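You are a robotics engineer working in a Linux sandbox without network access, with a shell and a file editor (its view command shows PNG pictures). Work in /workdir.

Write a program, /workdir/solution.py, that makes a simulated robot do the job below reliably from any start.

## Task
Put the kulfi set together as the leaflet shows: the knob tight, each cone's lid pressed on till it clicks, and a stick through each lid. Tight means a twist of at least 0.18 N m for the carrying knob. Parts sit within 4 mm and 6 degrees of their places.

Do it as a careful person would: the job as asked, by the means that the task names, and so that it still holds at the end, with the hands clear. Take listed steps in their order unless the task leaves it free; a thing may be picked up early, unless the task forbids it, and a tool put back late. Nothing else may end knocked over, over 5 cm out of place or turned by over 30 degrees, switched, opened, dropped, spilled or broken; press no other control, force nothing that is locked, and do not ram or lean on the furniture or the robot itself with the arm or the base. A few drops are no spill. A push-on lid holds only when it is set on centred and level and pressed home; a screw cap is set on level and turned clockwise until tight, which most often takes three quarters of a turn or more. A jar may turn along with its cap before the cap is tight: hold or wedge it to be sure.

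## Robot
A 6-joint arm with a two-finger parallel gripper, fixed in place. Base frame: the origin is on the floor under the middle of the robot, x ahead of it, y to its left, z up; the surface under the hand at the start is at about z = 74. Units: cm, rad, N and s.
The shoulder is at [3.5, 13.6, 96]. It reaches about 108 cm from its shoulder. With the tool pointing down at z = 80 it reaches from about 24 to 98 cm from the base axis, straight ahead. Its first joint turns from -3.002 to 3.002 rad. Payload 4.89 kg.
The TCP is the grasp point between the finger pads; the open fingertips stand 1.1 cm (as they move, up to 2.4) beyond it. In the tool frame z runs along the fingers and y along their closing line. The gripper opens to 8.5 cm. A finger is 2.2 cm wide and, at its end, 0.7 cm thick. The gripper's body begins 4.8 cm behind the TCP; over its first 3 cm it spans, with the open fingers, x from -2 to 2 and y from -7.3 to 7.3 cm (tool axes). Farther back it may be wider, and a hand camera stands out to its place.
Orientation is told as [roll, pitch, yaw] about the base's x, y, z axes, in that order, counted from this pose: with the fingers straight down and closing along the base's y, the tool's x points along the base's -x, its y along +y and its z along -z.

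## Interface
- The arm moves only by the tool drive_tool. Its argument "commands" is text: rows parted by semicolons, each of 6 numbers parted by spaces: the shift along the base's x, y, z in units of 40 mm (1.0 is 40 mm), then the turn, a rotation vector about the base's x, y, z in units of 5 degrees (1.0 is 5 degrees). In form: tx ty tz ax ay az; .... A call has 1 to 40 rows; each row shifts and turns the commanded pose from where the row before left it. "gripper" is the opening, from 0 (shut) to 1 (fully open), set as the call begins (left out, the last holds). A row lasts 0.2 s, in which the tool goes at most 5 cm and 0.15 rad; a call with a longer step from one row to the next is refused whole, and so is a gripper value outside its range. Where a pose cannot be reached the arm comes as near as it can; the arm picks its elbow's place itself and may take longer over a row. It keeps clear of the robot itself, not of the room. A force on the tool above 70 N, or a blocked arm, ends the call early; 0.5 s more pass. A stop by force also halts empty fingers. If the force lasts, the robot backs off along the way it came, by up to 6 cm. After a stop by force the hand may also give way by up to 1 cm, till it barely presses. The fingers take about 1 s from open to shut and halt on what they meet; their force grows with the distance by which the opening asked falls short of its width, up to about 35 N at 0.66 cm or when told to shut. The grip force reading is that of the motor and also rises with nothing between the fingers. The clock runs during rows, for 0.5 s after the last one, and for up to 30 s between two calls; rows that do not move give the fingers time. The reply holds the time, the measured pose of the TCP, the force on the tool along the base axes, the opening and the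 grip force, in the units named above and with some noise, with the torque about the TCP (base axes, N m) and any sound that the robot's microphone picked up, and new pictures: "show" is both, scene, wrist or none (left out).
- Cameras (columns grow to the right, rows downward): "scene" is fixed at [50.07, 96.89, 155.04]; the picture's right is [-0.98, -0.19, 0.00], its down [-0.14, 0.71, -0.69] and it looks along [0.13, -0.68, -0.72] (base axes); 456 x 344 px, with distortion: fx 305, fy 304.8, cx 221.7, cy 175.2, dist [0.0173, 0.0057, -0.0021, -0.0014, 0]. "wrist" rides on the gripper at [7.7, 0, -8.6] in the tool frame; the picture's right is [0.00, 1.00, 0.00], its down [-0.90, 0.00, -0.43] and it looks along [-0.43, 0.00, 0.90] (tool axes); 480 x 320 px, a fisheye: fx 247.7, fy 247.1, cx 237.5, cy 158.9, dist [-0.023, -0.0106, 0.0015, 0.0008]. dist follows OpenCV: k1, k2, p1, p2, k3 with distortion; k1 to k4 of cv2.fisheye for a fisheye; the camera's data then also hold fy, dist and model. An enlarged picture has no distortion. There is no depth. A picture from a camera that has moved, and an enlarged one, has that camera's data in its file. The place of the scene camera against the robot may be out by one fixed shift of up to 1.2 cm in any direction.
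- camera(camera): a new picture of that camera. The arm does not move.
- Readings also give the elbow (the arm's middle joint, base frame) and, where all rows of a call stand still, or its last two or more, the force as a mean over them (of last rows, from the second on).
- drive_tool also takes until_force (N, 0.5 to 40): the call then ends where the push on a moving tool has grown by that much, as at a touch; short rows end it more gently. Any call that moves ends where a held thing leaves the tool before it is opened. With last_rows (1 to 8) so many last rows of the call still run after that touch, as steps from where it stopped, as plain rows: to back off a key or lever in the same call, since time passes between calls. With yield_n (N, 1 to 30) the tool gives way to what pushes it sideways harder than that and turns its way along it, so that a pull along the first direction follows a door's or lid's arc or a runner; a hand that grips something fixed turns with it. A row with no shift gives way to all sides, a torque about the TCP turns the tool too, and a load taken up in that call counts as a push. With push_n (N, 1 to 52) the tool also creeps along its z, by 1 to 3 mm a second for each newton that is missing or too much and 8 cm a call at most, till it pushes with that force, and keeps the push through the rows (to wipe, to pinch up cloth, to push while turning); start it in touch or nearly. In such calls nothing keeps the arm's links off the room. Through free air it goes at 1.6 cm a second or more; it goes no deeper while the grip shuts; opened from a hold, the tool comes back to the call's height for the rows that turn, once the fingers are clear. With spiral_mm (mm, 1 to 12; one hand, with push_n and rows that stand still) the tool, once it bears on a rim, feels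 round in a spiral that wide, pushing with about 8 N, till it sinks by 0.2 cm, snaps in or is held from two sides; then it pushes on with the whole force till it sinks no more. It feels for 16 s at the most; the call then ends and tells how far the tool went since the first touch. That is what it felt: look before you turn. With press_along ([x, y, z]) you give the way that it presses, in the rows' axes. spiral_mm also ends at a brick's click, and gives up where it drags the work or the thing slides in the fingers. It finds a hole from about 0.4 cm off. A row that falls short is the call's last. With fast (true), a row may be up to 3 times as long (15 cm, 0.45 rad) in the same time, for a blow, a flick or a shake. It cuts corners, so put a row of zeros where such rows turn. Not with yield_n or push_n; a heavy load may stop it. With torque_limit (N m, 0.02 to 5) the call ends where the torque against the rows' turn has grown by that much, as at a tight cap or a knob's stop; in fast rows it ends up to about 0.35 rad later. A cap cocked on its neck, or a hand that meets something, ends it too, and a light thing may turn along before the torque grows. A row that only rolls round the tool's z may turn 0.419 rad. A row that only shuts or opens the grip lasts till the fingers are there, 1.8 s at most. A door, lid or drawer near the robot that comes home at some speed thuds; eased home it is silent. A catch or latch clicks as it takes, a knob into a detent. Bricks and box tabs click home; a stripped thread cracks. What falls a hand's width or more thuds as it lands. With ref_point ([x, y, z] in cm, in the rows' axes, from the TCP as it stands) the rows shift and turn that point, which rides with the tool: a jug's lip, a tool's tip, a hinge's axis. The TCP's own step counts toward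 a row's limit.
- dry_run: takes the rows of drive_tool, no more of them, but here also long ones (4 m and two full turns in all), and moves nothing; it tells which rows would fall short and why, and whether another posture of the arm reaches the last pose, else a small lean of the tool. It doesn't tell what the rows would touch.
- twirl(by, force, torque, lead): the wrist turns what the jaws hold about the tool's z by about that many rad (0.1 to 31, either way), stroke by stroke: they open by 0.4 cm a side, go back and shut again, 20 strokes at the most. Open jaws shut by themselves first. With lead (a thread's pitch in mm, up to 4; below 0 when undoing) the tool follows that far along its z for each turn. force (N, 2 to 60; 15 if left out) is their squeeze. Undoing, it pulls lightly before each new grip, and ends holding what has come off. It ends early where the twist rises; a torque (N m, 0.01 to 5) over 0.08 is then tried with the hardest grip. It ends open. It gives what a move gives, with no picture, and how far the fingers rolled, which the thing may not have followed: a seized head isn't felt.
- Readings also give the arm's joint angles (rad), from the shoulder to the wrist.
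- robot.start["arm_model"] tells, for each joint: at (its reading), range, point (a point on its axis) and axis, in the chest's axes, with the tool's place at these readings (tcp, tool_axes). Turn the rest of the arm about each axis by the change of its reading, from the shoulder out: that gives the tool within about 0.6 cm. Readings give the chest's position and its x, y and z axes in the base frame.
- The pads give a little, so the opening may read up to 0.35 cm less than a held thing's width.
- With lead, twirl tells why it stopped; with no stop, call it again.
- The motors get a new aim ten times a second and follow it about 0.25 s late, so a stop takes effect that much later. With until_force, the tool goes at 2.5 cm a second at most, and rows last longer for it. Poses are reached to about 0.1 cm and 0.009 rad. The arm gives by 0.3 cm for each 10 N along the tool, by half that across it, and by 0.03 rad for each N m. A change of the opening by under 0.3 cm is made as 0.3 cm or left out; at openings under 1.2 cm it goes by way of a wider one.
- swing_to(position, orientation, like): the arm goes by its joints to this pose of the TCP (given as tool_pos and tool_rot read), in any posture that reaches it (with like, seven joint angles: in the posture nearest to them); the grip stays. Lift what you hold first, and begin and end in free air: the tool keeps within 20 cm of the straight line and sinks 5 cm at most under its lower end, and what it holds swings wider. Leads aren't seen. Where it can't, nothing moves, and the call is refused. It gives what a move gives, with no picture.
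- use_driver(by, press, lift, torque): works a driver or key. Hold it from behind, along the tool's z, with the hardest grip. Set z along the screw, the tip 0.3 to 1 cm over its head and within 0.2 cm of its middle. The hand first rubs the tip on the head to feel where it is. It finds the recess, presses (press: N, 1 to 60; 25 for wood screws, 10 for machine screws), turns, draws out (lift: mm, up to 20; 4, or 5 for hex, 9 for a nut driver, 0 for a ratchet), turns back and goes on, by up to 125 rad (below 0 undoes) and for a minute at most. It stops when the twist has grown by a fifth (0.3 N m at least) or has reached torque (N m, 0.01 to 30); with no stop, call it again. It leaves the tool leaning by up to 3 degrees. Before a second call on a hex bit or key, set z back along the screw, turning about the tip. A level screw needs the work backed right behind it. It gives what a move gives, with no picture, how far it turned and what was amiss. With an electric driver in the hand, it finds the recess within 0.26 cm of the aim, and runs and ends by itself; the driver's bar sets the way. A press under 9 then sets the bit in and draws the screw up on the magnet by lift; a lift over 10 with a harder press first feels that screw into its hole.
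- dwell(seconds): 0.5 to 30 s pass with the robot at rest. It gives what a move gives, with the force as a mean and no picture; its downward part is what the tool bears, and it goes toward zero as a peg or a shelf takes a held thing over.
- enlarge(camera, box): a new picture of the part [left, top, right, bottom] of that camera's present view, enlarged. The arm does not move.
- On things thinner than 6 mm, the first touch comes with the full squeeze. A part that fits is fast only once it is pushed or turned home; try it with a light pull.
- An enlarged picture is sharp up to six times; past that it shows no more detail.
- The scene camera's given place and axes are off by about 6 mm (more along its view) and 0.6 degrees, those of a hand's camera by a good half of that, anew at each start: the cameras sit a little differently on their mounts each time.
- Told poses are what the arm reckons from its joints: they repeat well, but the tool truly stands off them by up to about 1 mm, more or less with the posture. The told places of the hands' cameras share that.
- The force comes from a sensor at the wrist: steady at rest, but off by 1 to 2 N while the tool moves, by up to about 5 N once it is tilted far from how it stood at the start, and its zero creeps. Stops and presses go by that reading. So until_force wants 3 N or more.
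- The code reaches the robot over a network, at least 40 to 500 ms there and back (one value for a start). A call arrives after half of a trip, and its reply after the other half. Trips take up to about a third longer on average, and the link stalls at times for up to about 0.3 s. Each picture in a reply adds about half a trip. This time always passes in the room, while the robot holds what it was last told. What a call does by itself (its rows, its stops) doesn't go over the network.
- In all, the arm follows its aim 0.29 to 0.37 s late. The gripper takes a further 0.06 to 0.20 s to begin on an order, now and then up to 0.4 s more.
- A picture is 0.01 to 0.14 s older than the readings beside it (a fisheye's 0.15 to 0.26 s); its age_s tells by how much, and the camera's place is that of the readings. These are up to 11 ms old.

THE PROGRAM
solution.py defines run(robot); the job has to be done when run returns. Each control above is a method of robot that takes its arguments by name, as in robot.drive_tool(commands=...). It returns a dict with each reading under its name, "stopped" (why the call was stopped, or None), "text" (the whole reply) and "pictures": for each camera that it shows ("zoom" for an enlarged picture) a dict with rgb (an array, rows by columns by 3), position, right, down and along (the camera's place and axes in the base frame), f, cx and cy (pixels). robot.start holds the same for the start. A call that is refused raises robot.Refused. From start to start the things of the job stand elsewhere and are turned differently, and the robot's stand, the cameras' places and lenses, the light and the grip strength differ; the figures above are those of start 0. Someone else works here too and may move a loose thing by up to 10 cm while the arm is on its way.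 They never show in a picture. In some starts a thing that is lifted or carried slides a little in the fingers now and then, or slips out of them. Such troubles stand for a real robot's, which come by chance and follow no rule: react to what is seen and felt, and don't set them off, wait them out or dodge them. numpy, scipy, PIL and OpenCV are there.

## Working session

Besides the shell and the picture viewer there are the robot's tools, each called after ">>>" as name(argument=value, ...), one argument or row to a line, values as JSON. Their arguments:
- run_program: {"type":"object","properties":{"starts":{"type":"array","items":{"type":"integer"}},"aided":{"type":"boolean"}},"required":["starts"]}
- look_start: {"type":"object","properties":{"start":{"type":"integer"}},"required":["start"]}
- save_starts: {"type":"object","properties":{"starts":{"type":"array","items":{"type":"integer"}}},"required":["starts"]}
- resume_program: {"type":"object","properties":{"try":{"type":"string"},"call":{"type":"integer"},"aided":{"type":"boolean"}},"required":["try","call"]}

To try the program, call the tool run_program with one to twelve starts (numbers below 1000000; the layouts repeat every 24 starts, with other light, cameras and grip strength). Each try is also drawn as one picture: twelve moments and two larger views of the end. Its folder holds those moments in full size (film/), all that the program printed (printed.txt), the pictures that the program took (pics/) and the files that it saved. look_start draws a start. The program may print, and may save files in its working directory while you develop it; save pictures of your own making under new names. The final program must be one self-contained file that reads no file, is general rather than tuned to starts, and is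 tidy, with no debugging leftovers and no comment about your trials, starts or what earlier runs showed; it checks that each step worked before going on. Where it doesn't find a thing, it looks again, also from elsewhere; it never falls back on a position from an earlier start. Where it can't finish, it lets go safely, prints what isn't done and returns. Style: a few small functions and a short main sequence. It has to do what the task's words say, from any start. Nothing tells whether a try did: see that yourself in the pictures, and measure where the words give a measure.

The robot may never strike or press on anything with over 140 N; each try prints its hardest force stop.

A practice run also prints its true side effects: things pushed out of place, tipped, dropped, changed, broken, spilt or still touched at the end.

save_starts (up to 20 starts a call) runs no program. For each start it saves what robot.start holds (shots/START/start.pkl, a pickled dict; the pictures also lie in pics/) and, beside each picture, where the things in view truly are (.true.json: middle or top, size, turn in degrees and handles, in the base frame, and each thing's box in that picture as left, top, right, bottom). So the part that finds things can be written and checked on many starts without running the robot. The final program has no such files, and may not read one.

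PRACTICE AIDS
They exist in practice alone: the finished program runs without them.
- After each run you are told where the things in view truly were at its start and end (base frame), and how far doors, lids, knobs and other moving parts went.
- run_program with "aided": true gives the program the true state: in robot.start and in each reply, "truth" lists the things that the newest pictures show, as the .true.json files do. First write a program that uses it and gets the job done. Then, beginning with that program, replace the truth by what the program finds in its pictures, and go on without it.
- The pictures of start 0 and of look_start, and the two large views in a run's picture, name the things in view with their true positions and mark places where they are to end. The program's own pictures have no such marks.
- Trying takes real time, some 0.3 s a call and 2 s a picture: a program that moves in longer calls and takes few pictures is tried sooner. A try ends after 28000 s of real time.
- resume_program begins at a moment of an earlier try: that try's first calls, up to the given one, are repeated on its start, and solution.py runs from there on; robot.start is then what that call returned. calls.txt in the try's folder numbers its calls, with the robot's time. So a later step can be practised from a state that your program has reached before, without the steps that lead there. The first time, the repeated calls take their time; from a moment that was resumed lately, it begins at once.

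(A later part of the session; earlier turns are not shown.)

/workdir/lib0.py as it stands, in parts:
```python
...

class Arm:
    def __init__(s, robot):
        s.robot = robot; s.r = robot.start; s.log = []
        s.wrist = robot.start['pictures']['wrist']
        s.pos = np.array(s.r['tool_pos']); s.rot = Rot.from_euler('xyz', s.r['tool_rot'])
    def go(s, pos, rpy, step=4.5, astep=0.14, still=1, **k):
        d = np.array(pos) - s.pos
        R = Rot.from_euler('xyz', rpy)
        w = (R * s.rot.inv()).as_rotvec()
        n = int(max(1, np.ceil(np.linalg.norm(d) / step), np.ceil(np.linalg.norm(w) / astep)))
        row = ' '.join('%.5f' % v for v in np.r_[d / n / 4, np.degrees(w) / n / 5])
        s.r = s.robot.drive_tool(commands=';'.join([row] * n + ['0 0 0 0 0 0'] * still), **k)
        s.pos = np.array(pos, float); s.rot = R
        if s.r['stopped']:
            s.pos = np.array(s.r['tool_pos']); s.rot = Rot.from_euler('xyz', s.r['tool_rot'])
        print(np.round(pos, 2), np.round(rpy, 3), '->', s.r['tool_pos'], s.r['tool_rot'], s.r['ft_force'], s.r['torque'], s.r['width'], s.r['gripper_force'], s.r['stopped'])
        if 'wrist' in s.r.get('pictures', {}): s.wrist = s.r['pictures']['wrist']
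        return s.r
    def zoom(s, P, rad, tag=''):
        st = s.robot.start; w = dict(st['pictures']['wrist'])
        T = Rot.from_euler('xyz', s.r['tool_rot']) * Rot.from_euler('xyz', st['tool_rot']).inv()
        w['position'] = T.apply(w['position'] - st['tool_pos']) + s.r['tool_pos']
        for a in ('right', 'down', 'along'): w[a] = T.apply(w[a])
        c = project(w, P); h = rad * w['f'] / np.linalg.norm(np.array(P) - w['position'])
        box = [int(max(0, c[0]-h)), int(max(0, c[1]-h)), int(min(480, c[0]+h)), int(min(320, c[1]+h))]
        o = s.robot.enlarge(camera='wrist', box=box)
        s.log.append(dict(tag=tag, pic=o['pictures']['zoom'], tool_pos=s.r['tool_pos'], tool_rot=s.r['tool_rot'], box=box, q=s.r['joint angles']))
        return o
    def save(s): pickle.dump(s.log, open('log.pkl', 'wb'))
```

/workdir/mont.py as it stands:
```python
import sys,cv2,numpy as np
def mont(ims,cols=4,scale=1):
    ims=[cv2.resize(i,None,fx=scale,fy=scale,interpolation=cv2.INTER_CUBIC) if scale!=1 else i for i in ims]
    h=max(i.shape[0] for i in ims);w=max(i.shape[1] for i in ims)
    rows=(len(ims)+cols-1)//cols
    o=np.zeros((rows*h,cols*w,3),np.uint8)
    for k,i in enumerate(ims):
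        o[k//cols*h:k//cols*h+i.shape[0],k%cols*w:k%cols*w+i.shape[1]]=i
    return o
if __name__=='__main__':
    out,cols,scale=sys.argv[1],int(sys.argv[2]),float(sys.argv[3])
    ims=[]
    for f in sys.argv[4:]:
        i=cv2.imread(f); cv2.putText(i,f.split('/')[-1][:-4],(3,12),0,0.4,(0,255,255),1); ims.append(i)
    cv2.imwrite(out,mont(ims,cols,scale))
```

View /workdir/v/a.png

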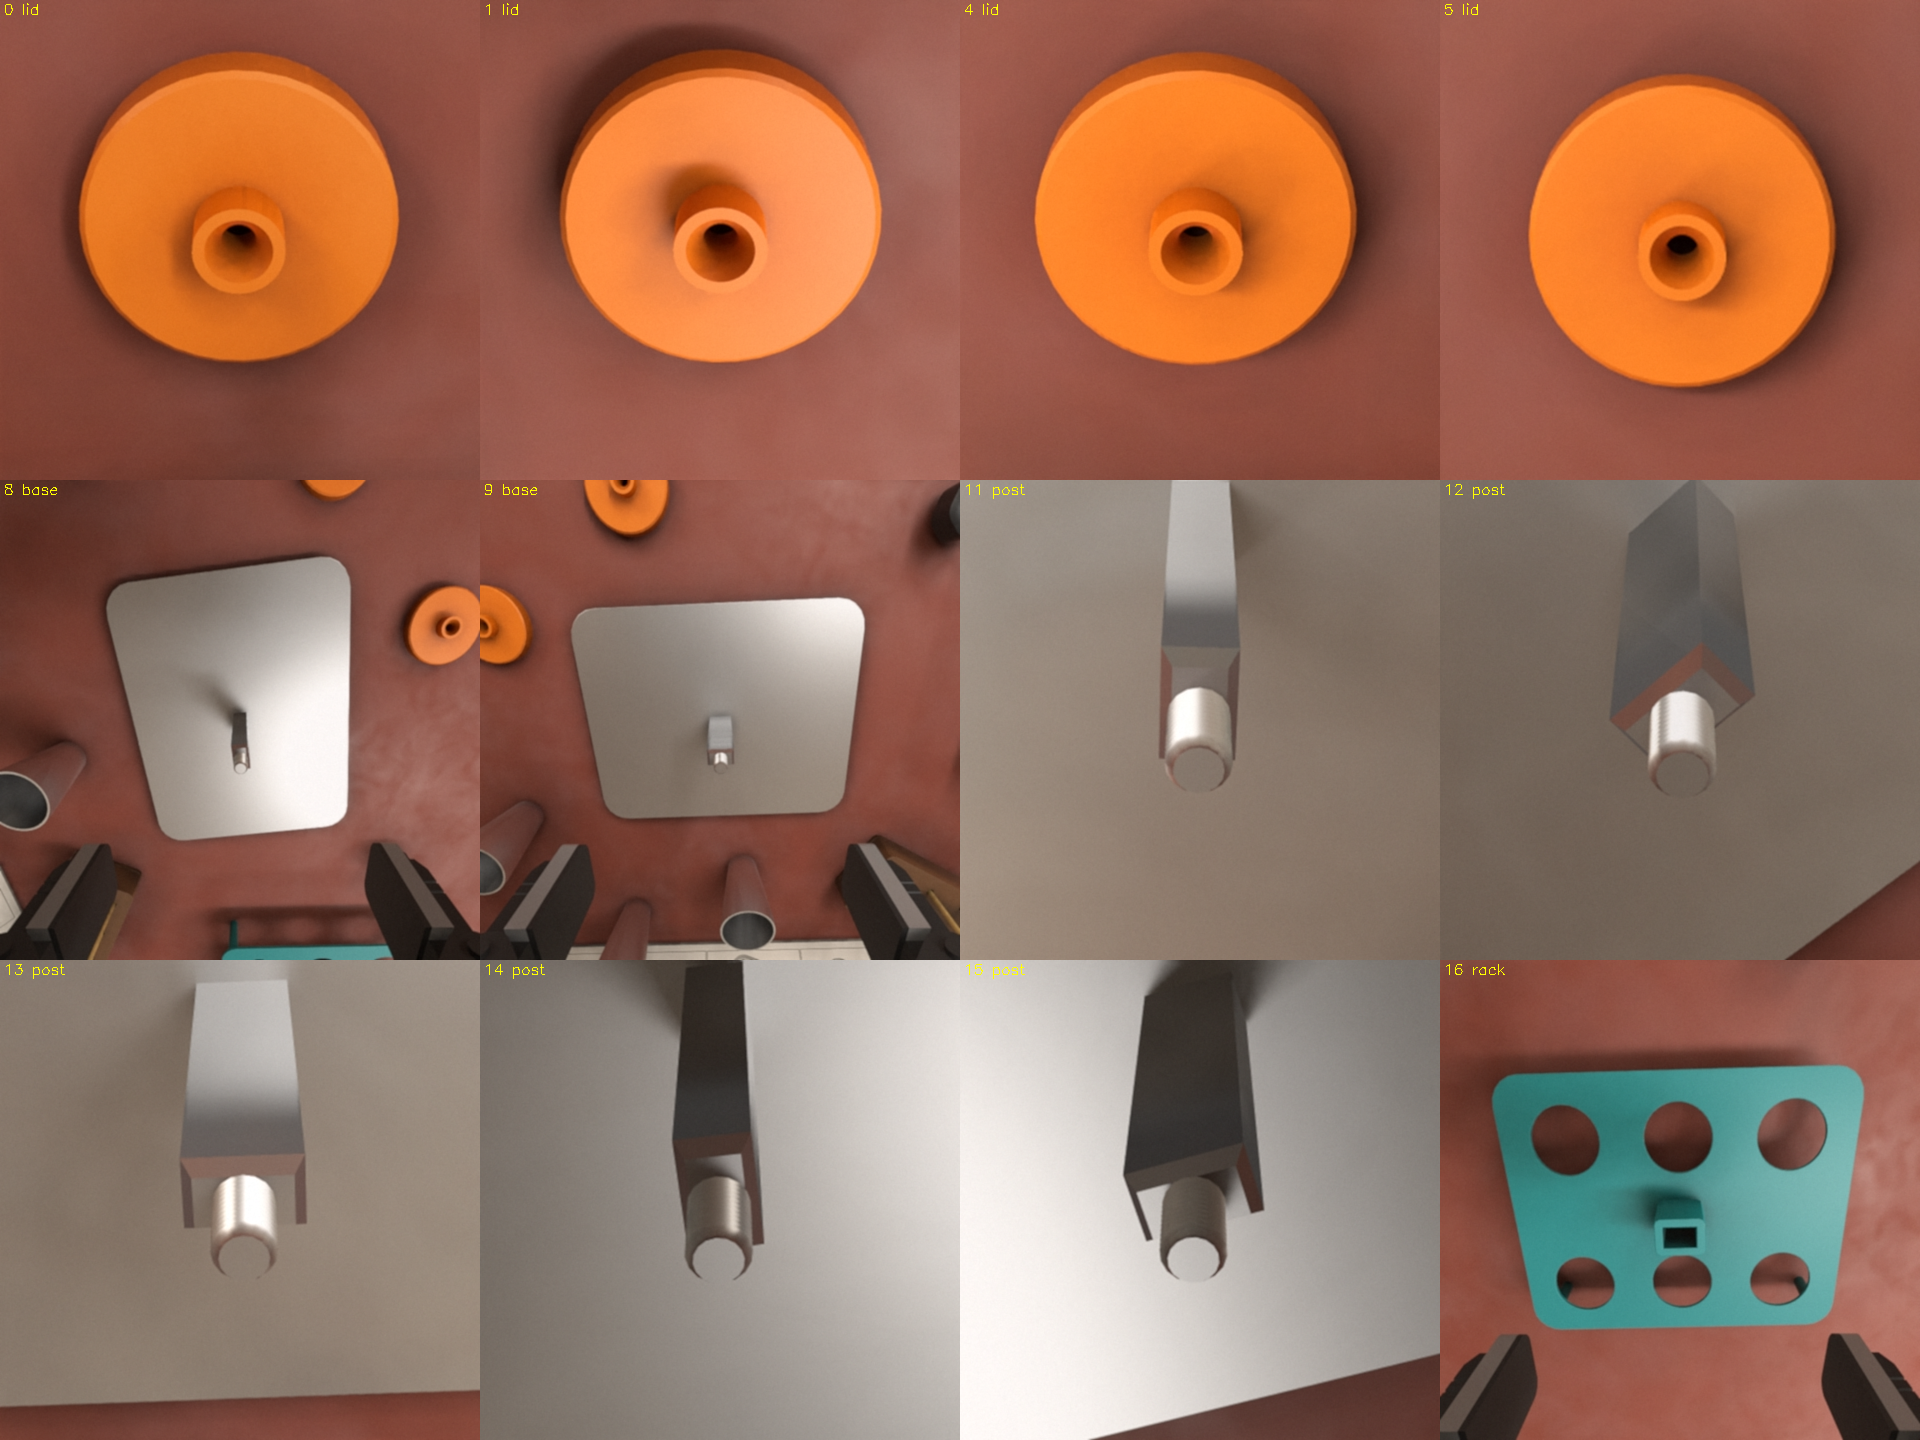

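View /workdir/v/b.png

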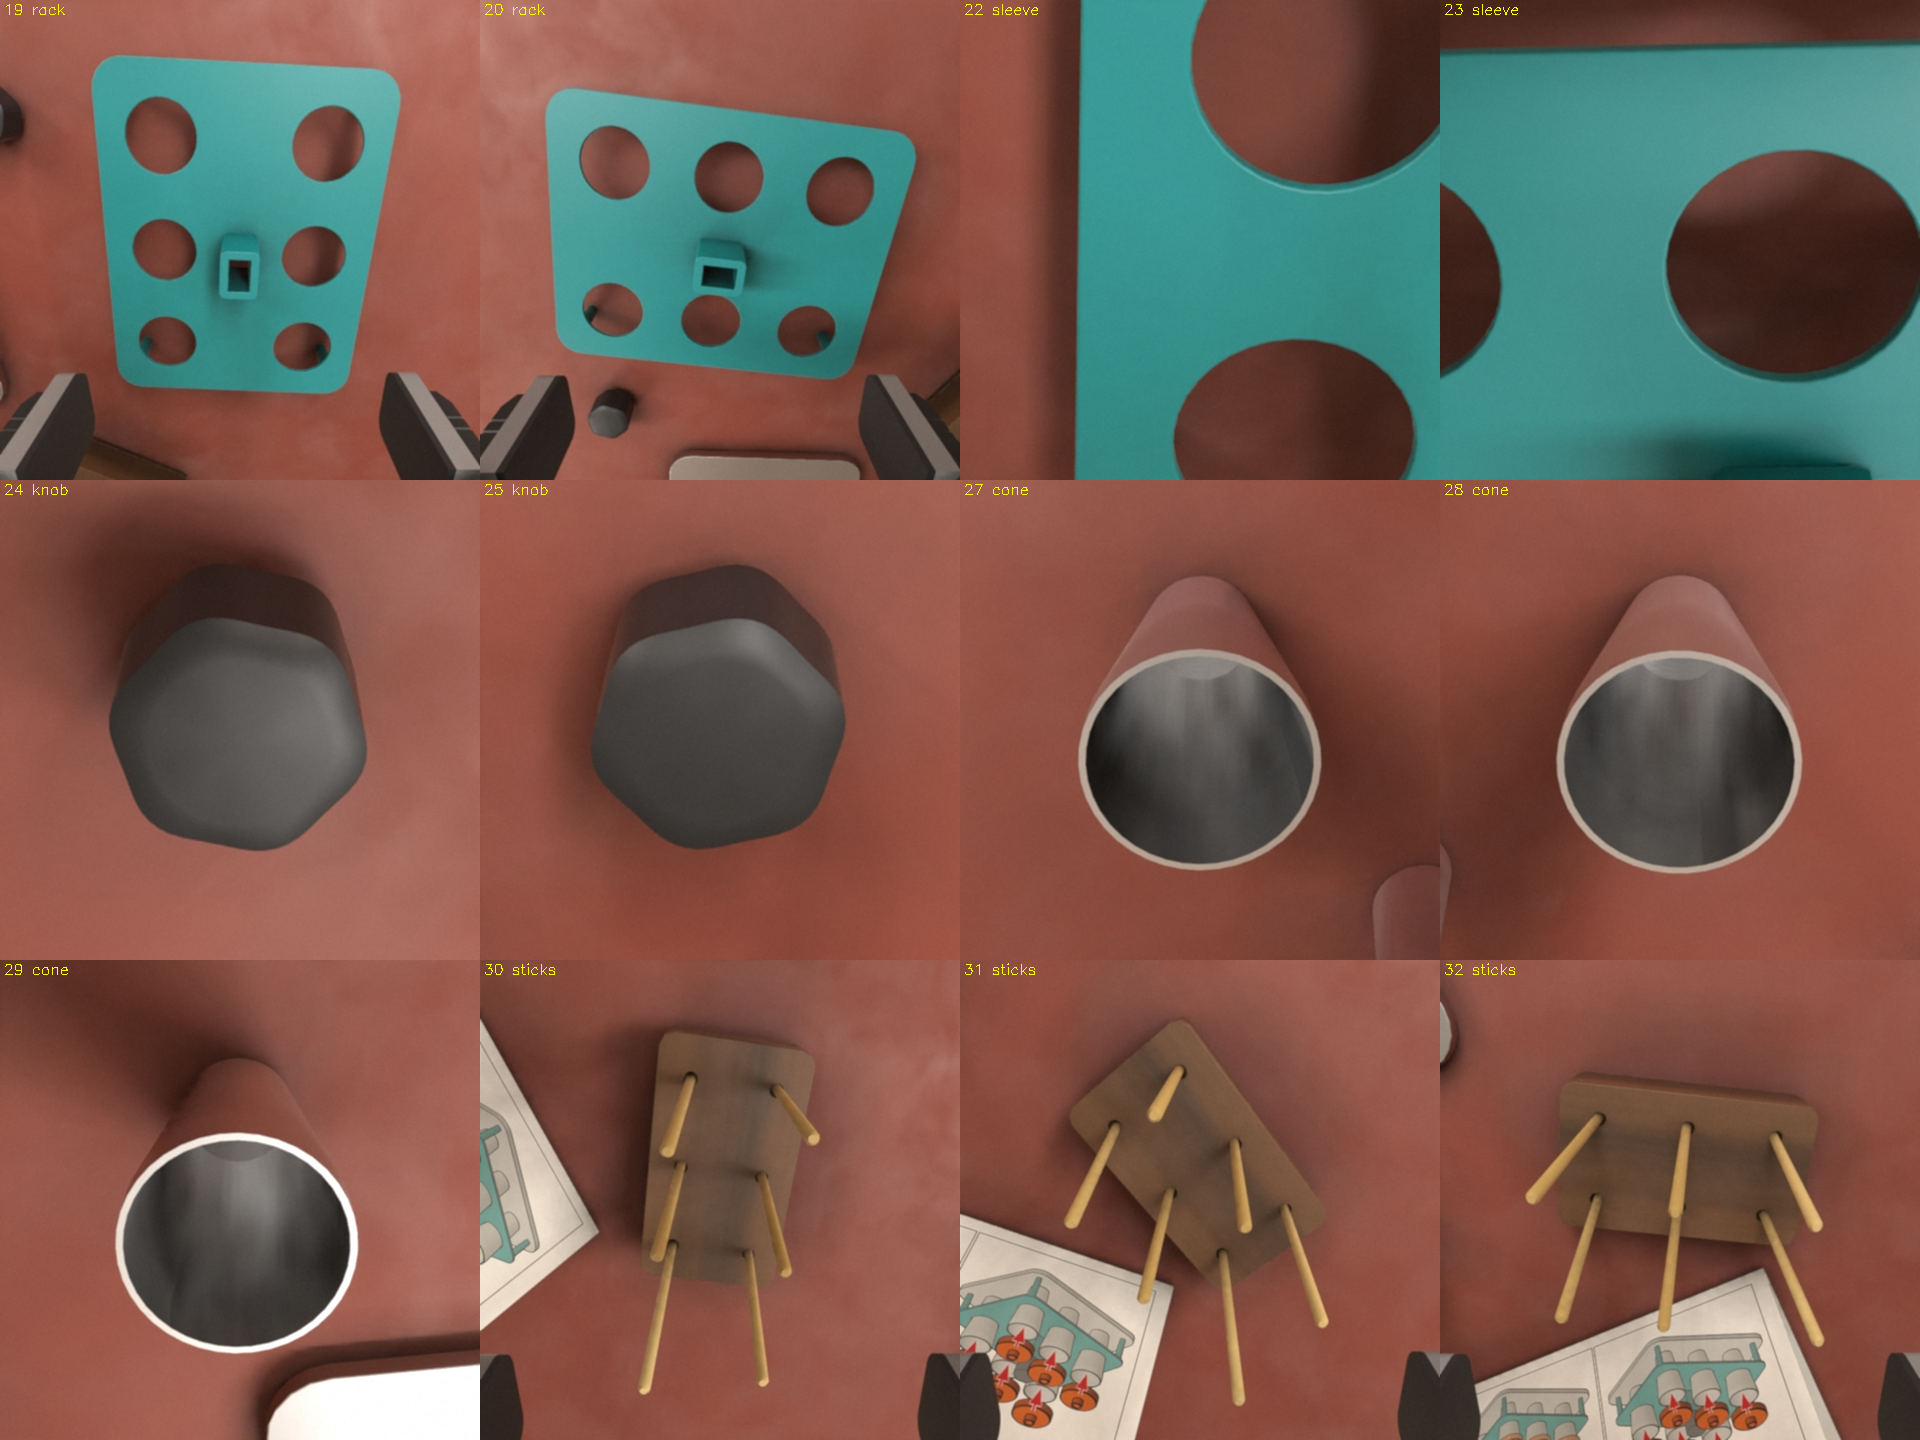

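View /workdir/v/c.png

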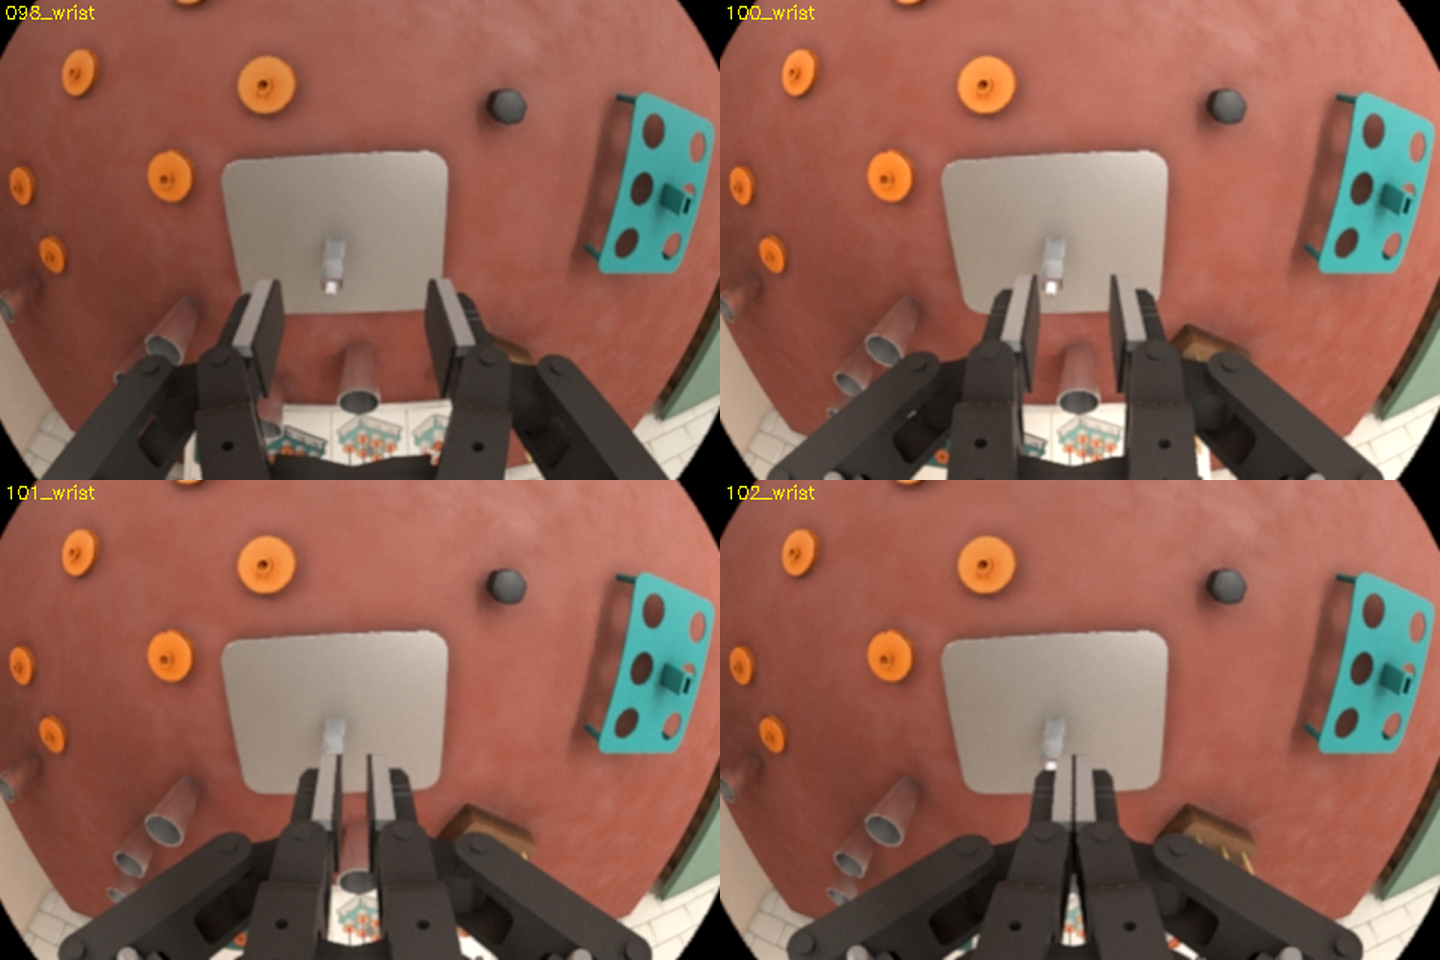

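```bash
cd /workdir; cat > geo.py <<'E'
import numpy as np, cv2, pickle
from scipy.spatial.transform import Rotation as Rot
from scipy.optimize import least_squares
from scipy.ndimage import map_coordinates, gaussian_filter1d
class View:
    def __init__(s, pic, fix=np.zeros(6)):
        s.p = pic; s.rgb = pic['rgb'].astype(np.float32)
        s.R0 = Rot.from_matrix(np.c_[pic['right'], pic['down'], pic['along']]).as_matrix(); s.c0 = np.array(pic['position'])
        s.set(fix)
    def set(s, fix):
        s.c = s.c0 + s.R0 @ fix[:3]; s.R = s.R0 @ Rot.from_rotvec(fix[3:]).as_matrix(); return s
    def project(s, P):
        v = (P - s.c) @ s.R
        return v[..., :2] / v[..., 2:] * s.p['f'] + [s.p['cx'], s.p['cy']]
    def ray(s, uv):
        x = (uv - np.array([s.p['cx'], s.p['cy']])) / s.p['f']
        return np.concatenate([x, np.ones_like(x[..., :1])], -1) @ s.R.T
    def plane(s, uv, z):
        d = s.ray(uv); return s.c + d * ((z - s.c[2]) / d[..., 2])[..., None]
    def sample(s, P):
        uv = s.project(P)
        return np.stack([map_coordinates(s.rgb[..., k], [uv[..., 1], uv[..., 0]], order=1, mode='nearest') for k in range(3)], -1)
    def edges(s, P, N, w, feat):
        t = np.linspace(-w, w, 61)
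        c = s.sample(P[:, None] + t[None, :, None] * N[:, None])
        g = -gaussian_filter1d(feat(c), 1.5, axis=1, order=1, mode='nearest')
        k = np.clip(g.argmax(1), 1, 59); i = np.arange(len(P))
        a, b, d = g[i, k-1], g[i, k], g[i, k+1]
        o = np.clip((a - d) / (2 * (a - 2*b + d) - 1e-9), -1, 1)
        tt = t[k] + o * (t[1] - t[0])
        return s.project(P + tt[:, None] * N), b
def circle(r, n=48):
    a = np.arange(n) * 2 * np.pi / n; N = np.c_[np.cos(a), np.sin(a), 0 * a]; return N * r, N
def rect(a, b, cr, n=16):
    P, N = [], []
    for sx, sy in ((1,0),(-1,0),(0,1),(0,-1)):
        for t in np.linspace(-1, 1, n):
            P.append([sx * a if sx else t * (a - cr), sy * b if sy else t * (b - cr), 0]); N.append([sx, sy, 0])
    return np.array(P, float), np.array(N, float)
def top(v, c, z, half, n=600):
    g = np.linspace(-half, half, n); X, Y = np.meshgrid(g, -g)
    return v.sample(np.stack([c[0] + X, c[1] + Y, 0 * X + z], -1)).astype(np.uint8)[..., ::-1]
E
cat > m1.py <<'E'
from geo import *
from mont import mont
L=pickle.load(open('runs/005_start1/log.pkl','rb'))
V=[View(l['pic']) for l in L]
teal=lambda c:c[...,1]-c[...,0]
def rack(x,v):
    # x: cx cy yaw z a b r th A B
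    R=Rot.from_euler('z',x[2]).as_matrix()
    P,N=rect(x[8],x[9],2.0); Ps,Ns=[P],[N]
    for i in (-1,0,1):
        for j in (-1,1):
            P,N=circle(x[6],24); Ps.append(P+[i*x[4],j*x[5],0]); Ns.append(-N)
    P=np.vstack(Ps)@R.T+[x[0],x[1],x[3]]; N=np.vstack(Ns)@R.T
    front=((v.c-P)*N).sum(1)>0
    P[front,2]-=x[7]
    return P,N
def base(x,v):
    R=Rot.from_euler('z',x[2]).as_matrix(); P,N=rect(x[4],x[5],2.5)
    return P@R.T+[x[0],x[1],x[3]],N@R.T
def lid(x,v):
    P,N=circle(x[2]); P=P+[x[0],x[1],x[3]]
    front=((v.c-P)*N).sum(1)>0
    P[front,2]=x[4]
    return P,N
def cone(x,v):
    P,N=circle(x[2]); return P+[x[0],x[1],x[3]],N
grey=lambda c:(c[...,1]-c[...,0])/(c.sum(-1)+30)*400
orange=lambda c:c[...,1]-c[...,2]
bright=lambda c:c[...,1]+c[...,2]
obs=[(rack,range(16,21),teal,[56.8,57.6,np.radians(-3),78.4,6,4,1.85,0.3,9.8,7.8]),
 (base,range(8,11),grey,[62.7,28.2,np.radians(-88),74.8,10.4,8.4]),
 (lid,range(0,8),orange,[47.9,22.5,2.6,75.0,74]),
 (cone,range(27,30),bright,[71.5,10.7,2.15,82.2])]
x=np.concatenate([np.zeros(6)]+[o[3] for o in obs]); ix=np.cumsum([6]+[len(o[3]) for o in obs])
for w in (0.7,0.4,0.2,0.15,0.12):
    E={}
    for k,(m,vs,f,_) in enumerate(obs):
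        for i in vs:
            v=V[i].set(x[:6]); P,N=m(x[ix[k]:ix[k+1]],v); E[i]=v.edges(P,N,w if m!=cone else min(w,.3),f)[0]
    def res(x,split=False):
        r=[]
        for k,(m,vs,f,_) in enumerate(obs):
            for i in vs:
                v=V[i].set(x[:6]); P,N=m(x[ix[k]:ix[k+1]],v); r.append(((v.plane(E[i],P[:,2])-P)*N).sum(1))
        if split: return r
        return np.concatenate(r+[x[:3]*0.01])
    x=least_squares(res,x,loss='soft_l1',f_scale=0.02).x
np.set_printoptions(precision=3,suppress=True,linewidth=200)
print(x[:3],np.degrees(x[3:6]))
for k in range(len(obs)): print(obs[k][0].__name__,x[ix[k]:ix[k+1]])
print([round(float(np.median(abs(r))),3) for r in res(x,True)])
np.save('fix1.npy',x[:6])
E
python3 m1.py
```

```text
[ 0.317  0.37  -0.535] [ 0.085 -0.856  1.877]
rack [56.756 57.605 -0.08  78.783  6.216  4.414  1.878  0.129  9.826  7.816]
base [62.682 28.272 -1.564 75.564 10.482  8.49 ]
lid [47.856 22.494  2.499 75.586 74.545]
cone [71.466 10.727  2.151 82.804]
[0.012, 0.01, 0.013, 0.013, 0.013, 0.021, 0.019, 0.021, 0.009, 0.01, 0.012, 0.004, 0.007, 0.012, 0.01, 0.027, 0.004, 0.006, 0.004]
```

```bash
cd /workdir; sed -i 's/return np.concatenate(r+\[x\[:3\]\*0.01\])/return np.concatenate(r+[x[:3]*0.01,[(x[ix[3]+3]-82.2)*10,(x[ix[0]+2]-np.radians(-3))*30,(x[ix[1]+2]-np.radians(-88))*30]])/' m1.py; python3 m1.py; cat > m2.py <<'E'
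from geo import *
from mont import mont
L=pickle.load(open('runs/005_start1/log.pkl','rb'))
fix=np.load('fix1.npy')
V=[View(l['pic'],fix) for l in L]
def grid(i,half,step=0.5):
    n=i.shape[0]; i=i.copy()
    for g in np.arange(-int(half/step)*step,half+1e-6,step):
        k=int(round((g+half)/(2*half)*(n-1)))
        col=(0,255,0) if abs(g)<1e-6 else (255,255,0)
        i[k,::4]=col;i[::4,k]=col
    return i
ims=[]
for k in (16,19,20): ims.append(grid(top(V[k],(56.76,57.6),81.9,2.5,480),2.5))
ims.append(grid(top(V[0],(47.86,22.49),76.0,1.5,480),1.5))
ims.append(grid(top(V[1],(47.86,22.49),76.0,1.5,480),1.5))
for k in (11,13,14): ims.append(grid(top(V[k],(62.68,28.27),84.3,1.5,480),1.5))
for k in (24,25,26): ims.append(grid(top(V[k],(49.3,43.2),76.8,2.0,480),2.0))
ims.append(grid(top(V[31],(79.2,46.2),77,8,480),8,1))
cv2.imwrite('v/a.png',mont(ims,4))
E
python3 m2.py
```

```text
[ 0.111  0.102 -0.007] [ 0.074 -0.182  0.444]
rack [56.755 57.605 -0.052 78.175  6.221  4.417  1.88   0.13   9.833  7.821]
base [62.682 28.272 -1.536 74.969 10.485  8.491]
lid [47.856 22.493  2.502 74.983 73.95 ]
cone [71.464 10.728  2.153 82.2  ]
[0.012, 0.011, 0.013, 0.013, 0.013, 0.021, 0.018, 0.021, 0.01, 0.01, 0.012, 0.005, 0.008, 0.013, 0.012, 0.026, 0.004, 0.006, 0.004]
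```

View /workdir/v/a.png

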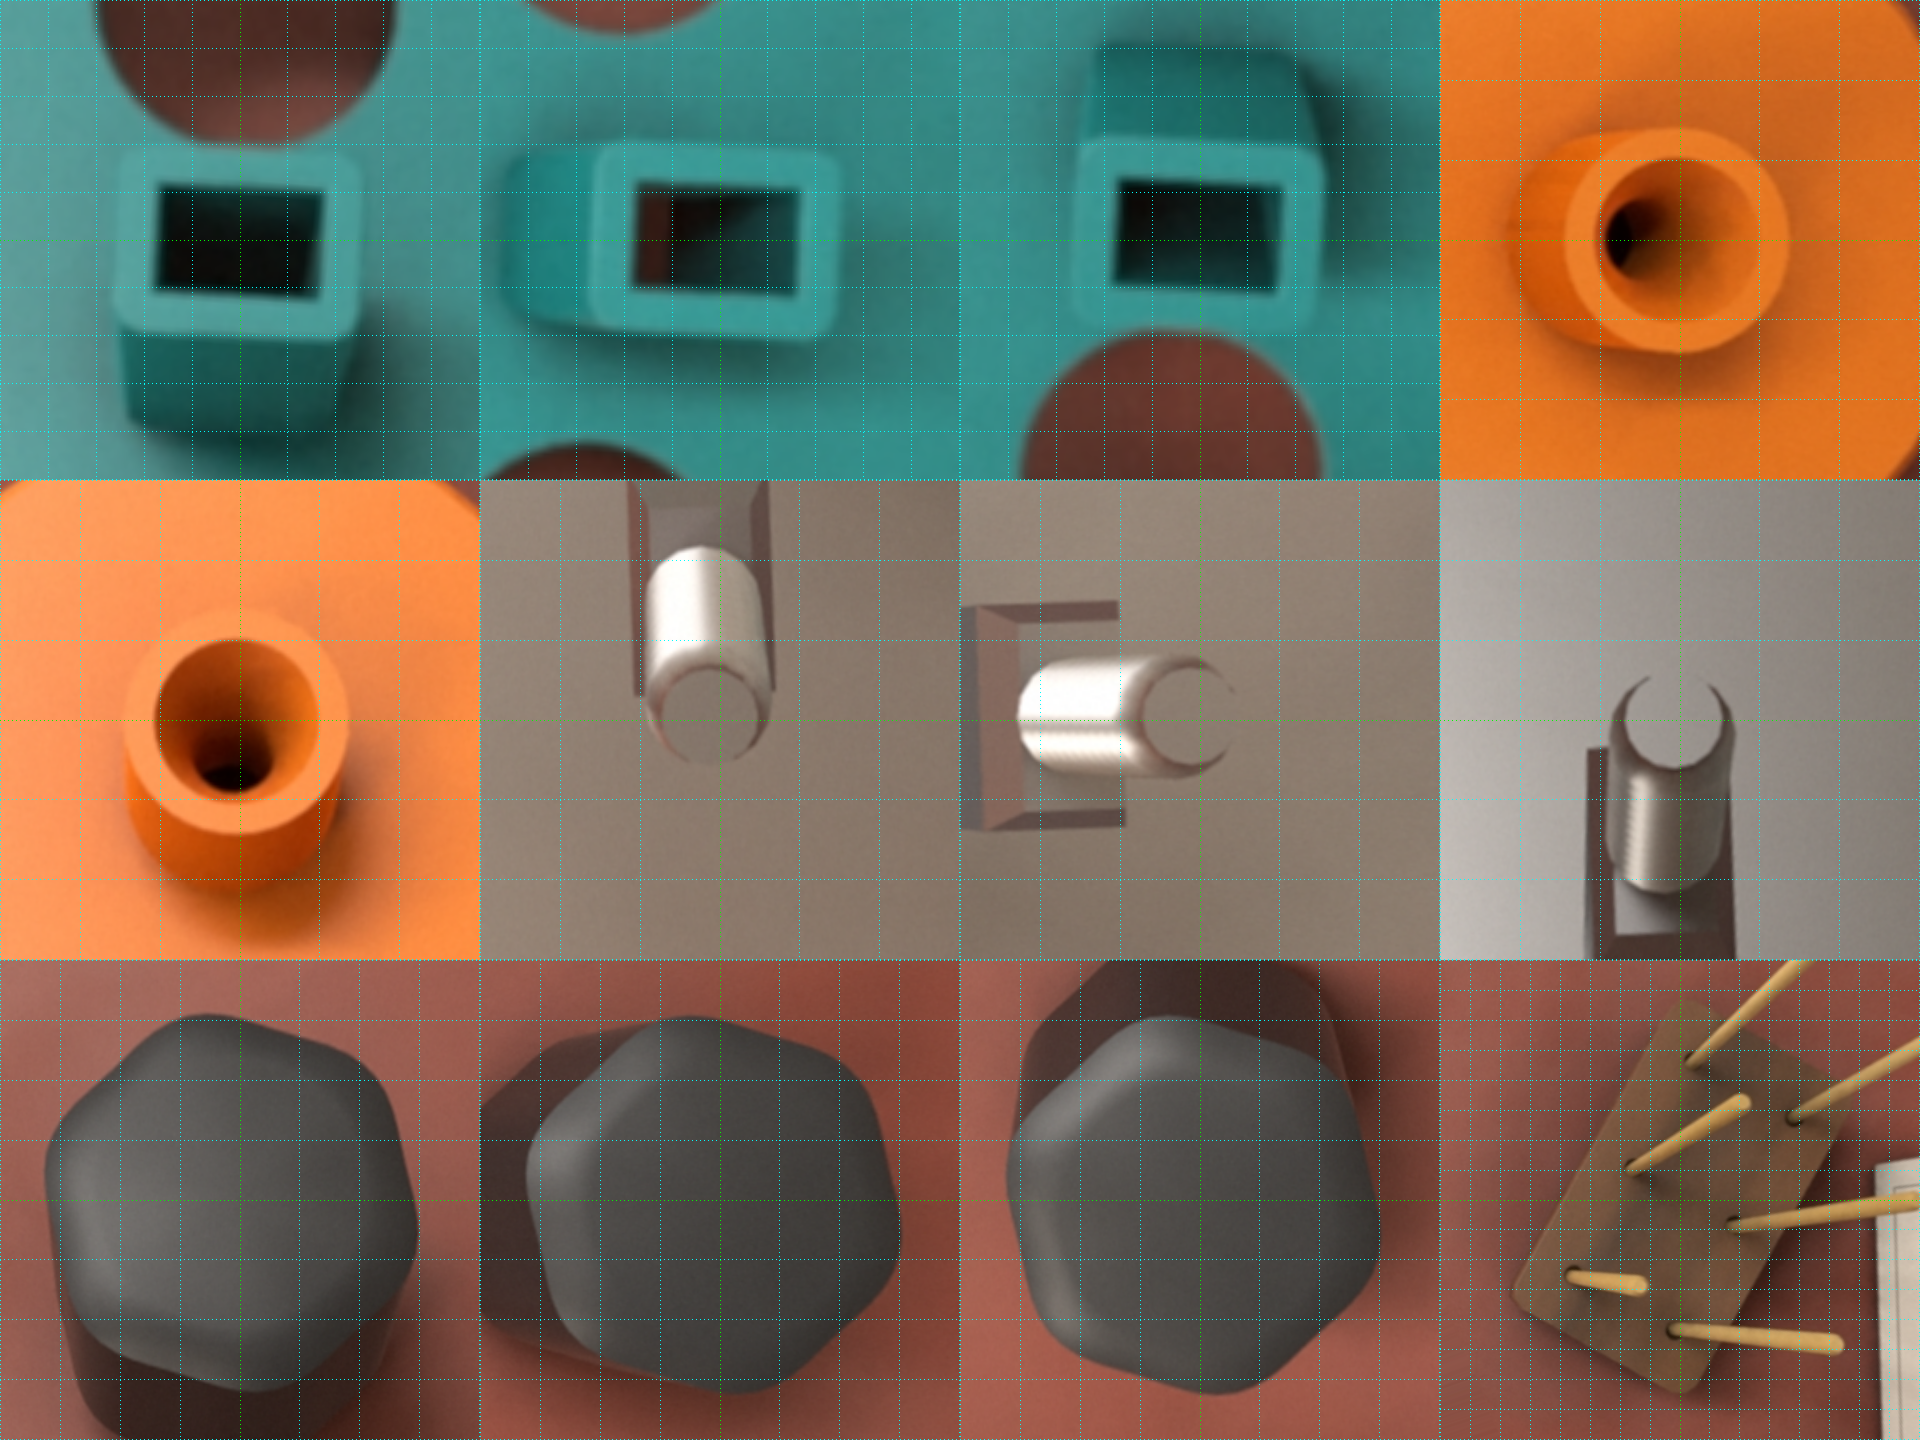

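```bash
cd /workdir; cat > e2.py <<'E'
def run(robot):
    a = Arm(robot)
    log = []
    for rho, deg, tilt in ((46, -14, 0), (46, 18, 0), (48, 52, 0), (78, 46, 10), (78, 26, 10), (78, 6, 10), (78, -14, 10)):
        t = np.radians(deg)
        r = a.go([6 + rho * np.cos(t), rho * np.sin(t), 108], [0, -np.radians(tilt), t], show='wrist')
        log.append(dict(pic=r['pictures']['wrist'], truth=r['truth'], tool_pos=r['tool_pos'], tool_rot=r['tool_rot'], q=r['joint angles']))
    pickle.dump(dict(log=log, start=robot.start), open('log.pkl', 'wb'))
E
sed -i 's/^        print(np.round(pos, 2)/        if s.verbose: print(np.round(pos, 2)/; s/^class Arm:/class Arm:\n    verbose = False/' lib0.py
cat lib0.py e2.py > solution.py
```

```text
(no output)
```

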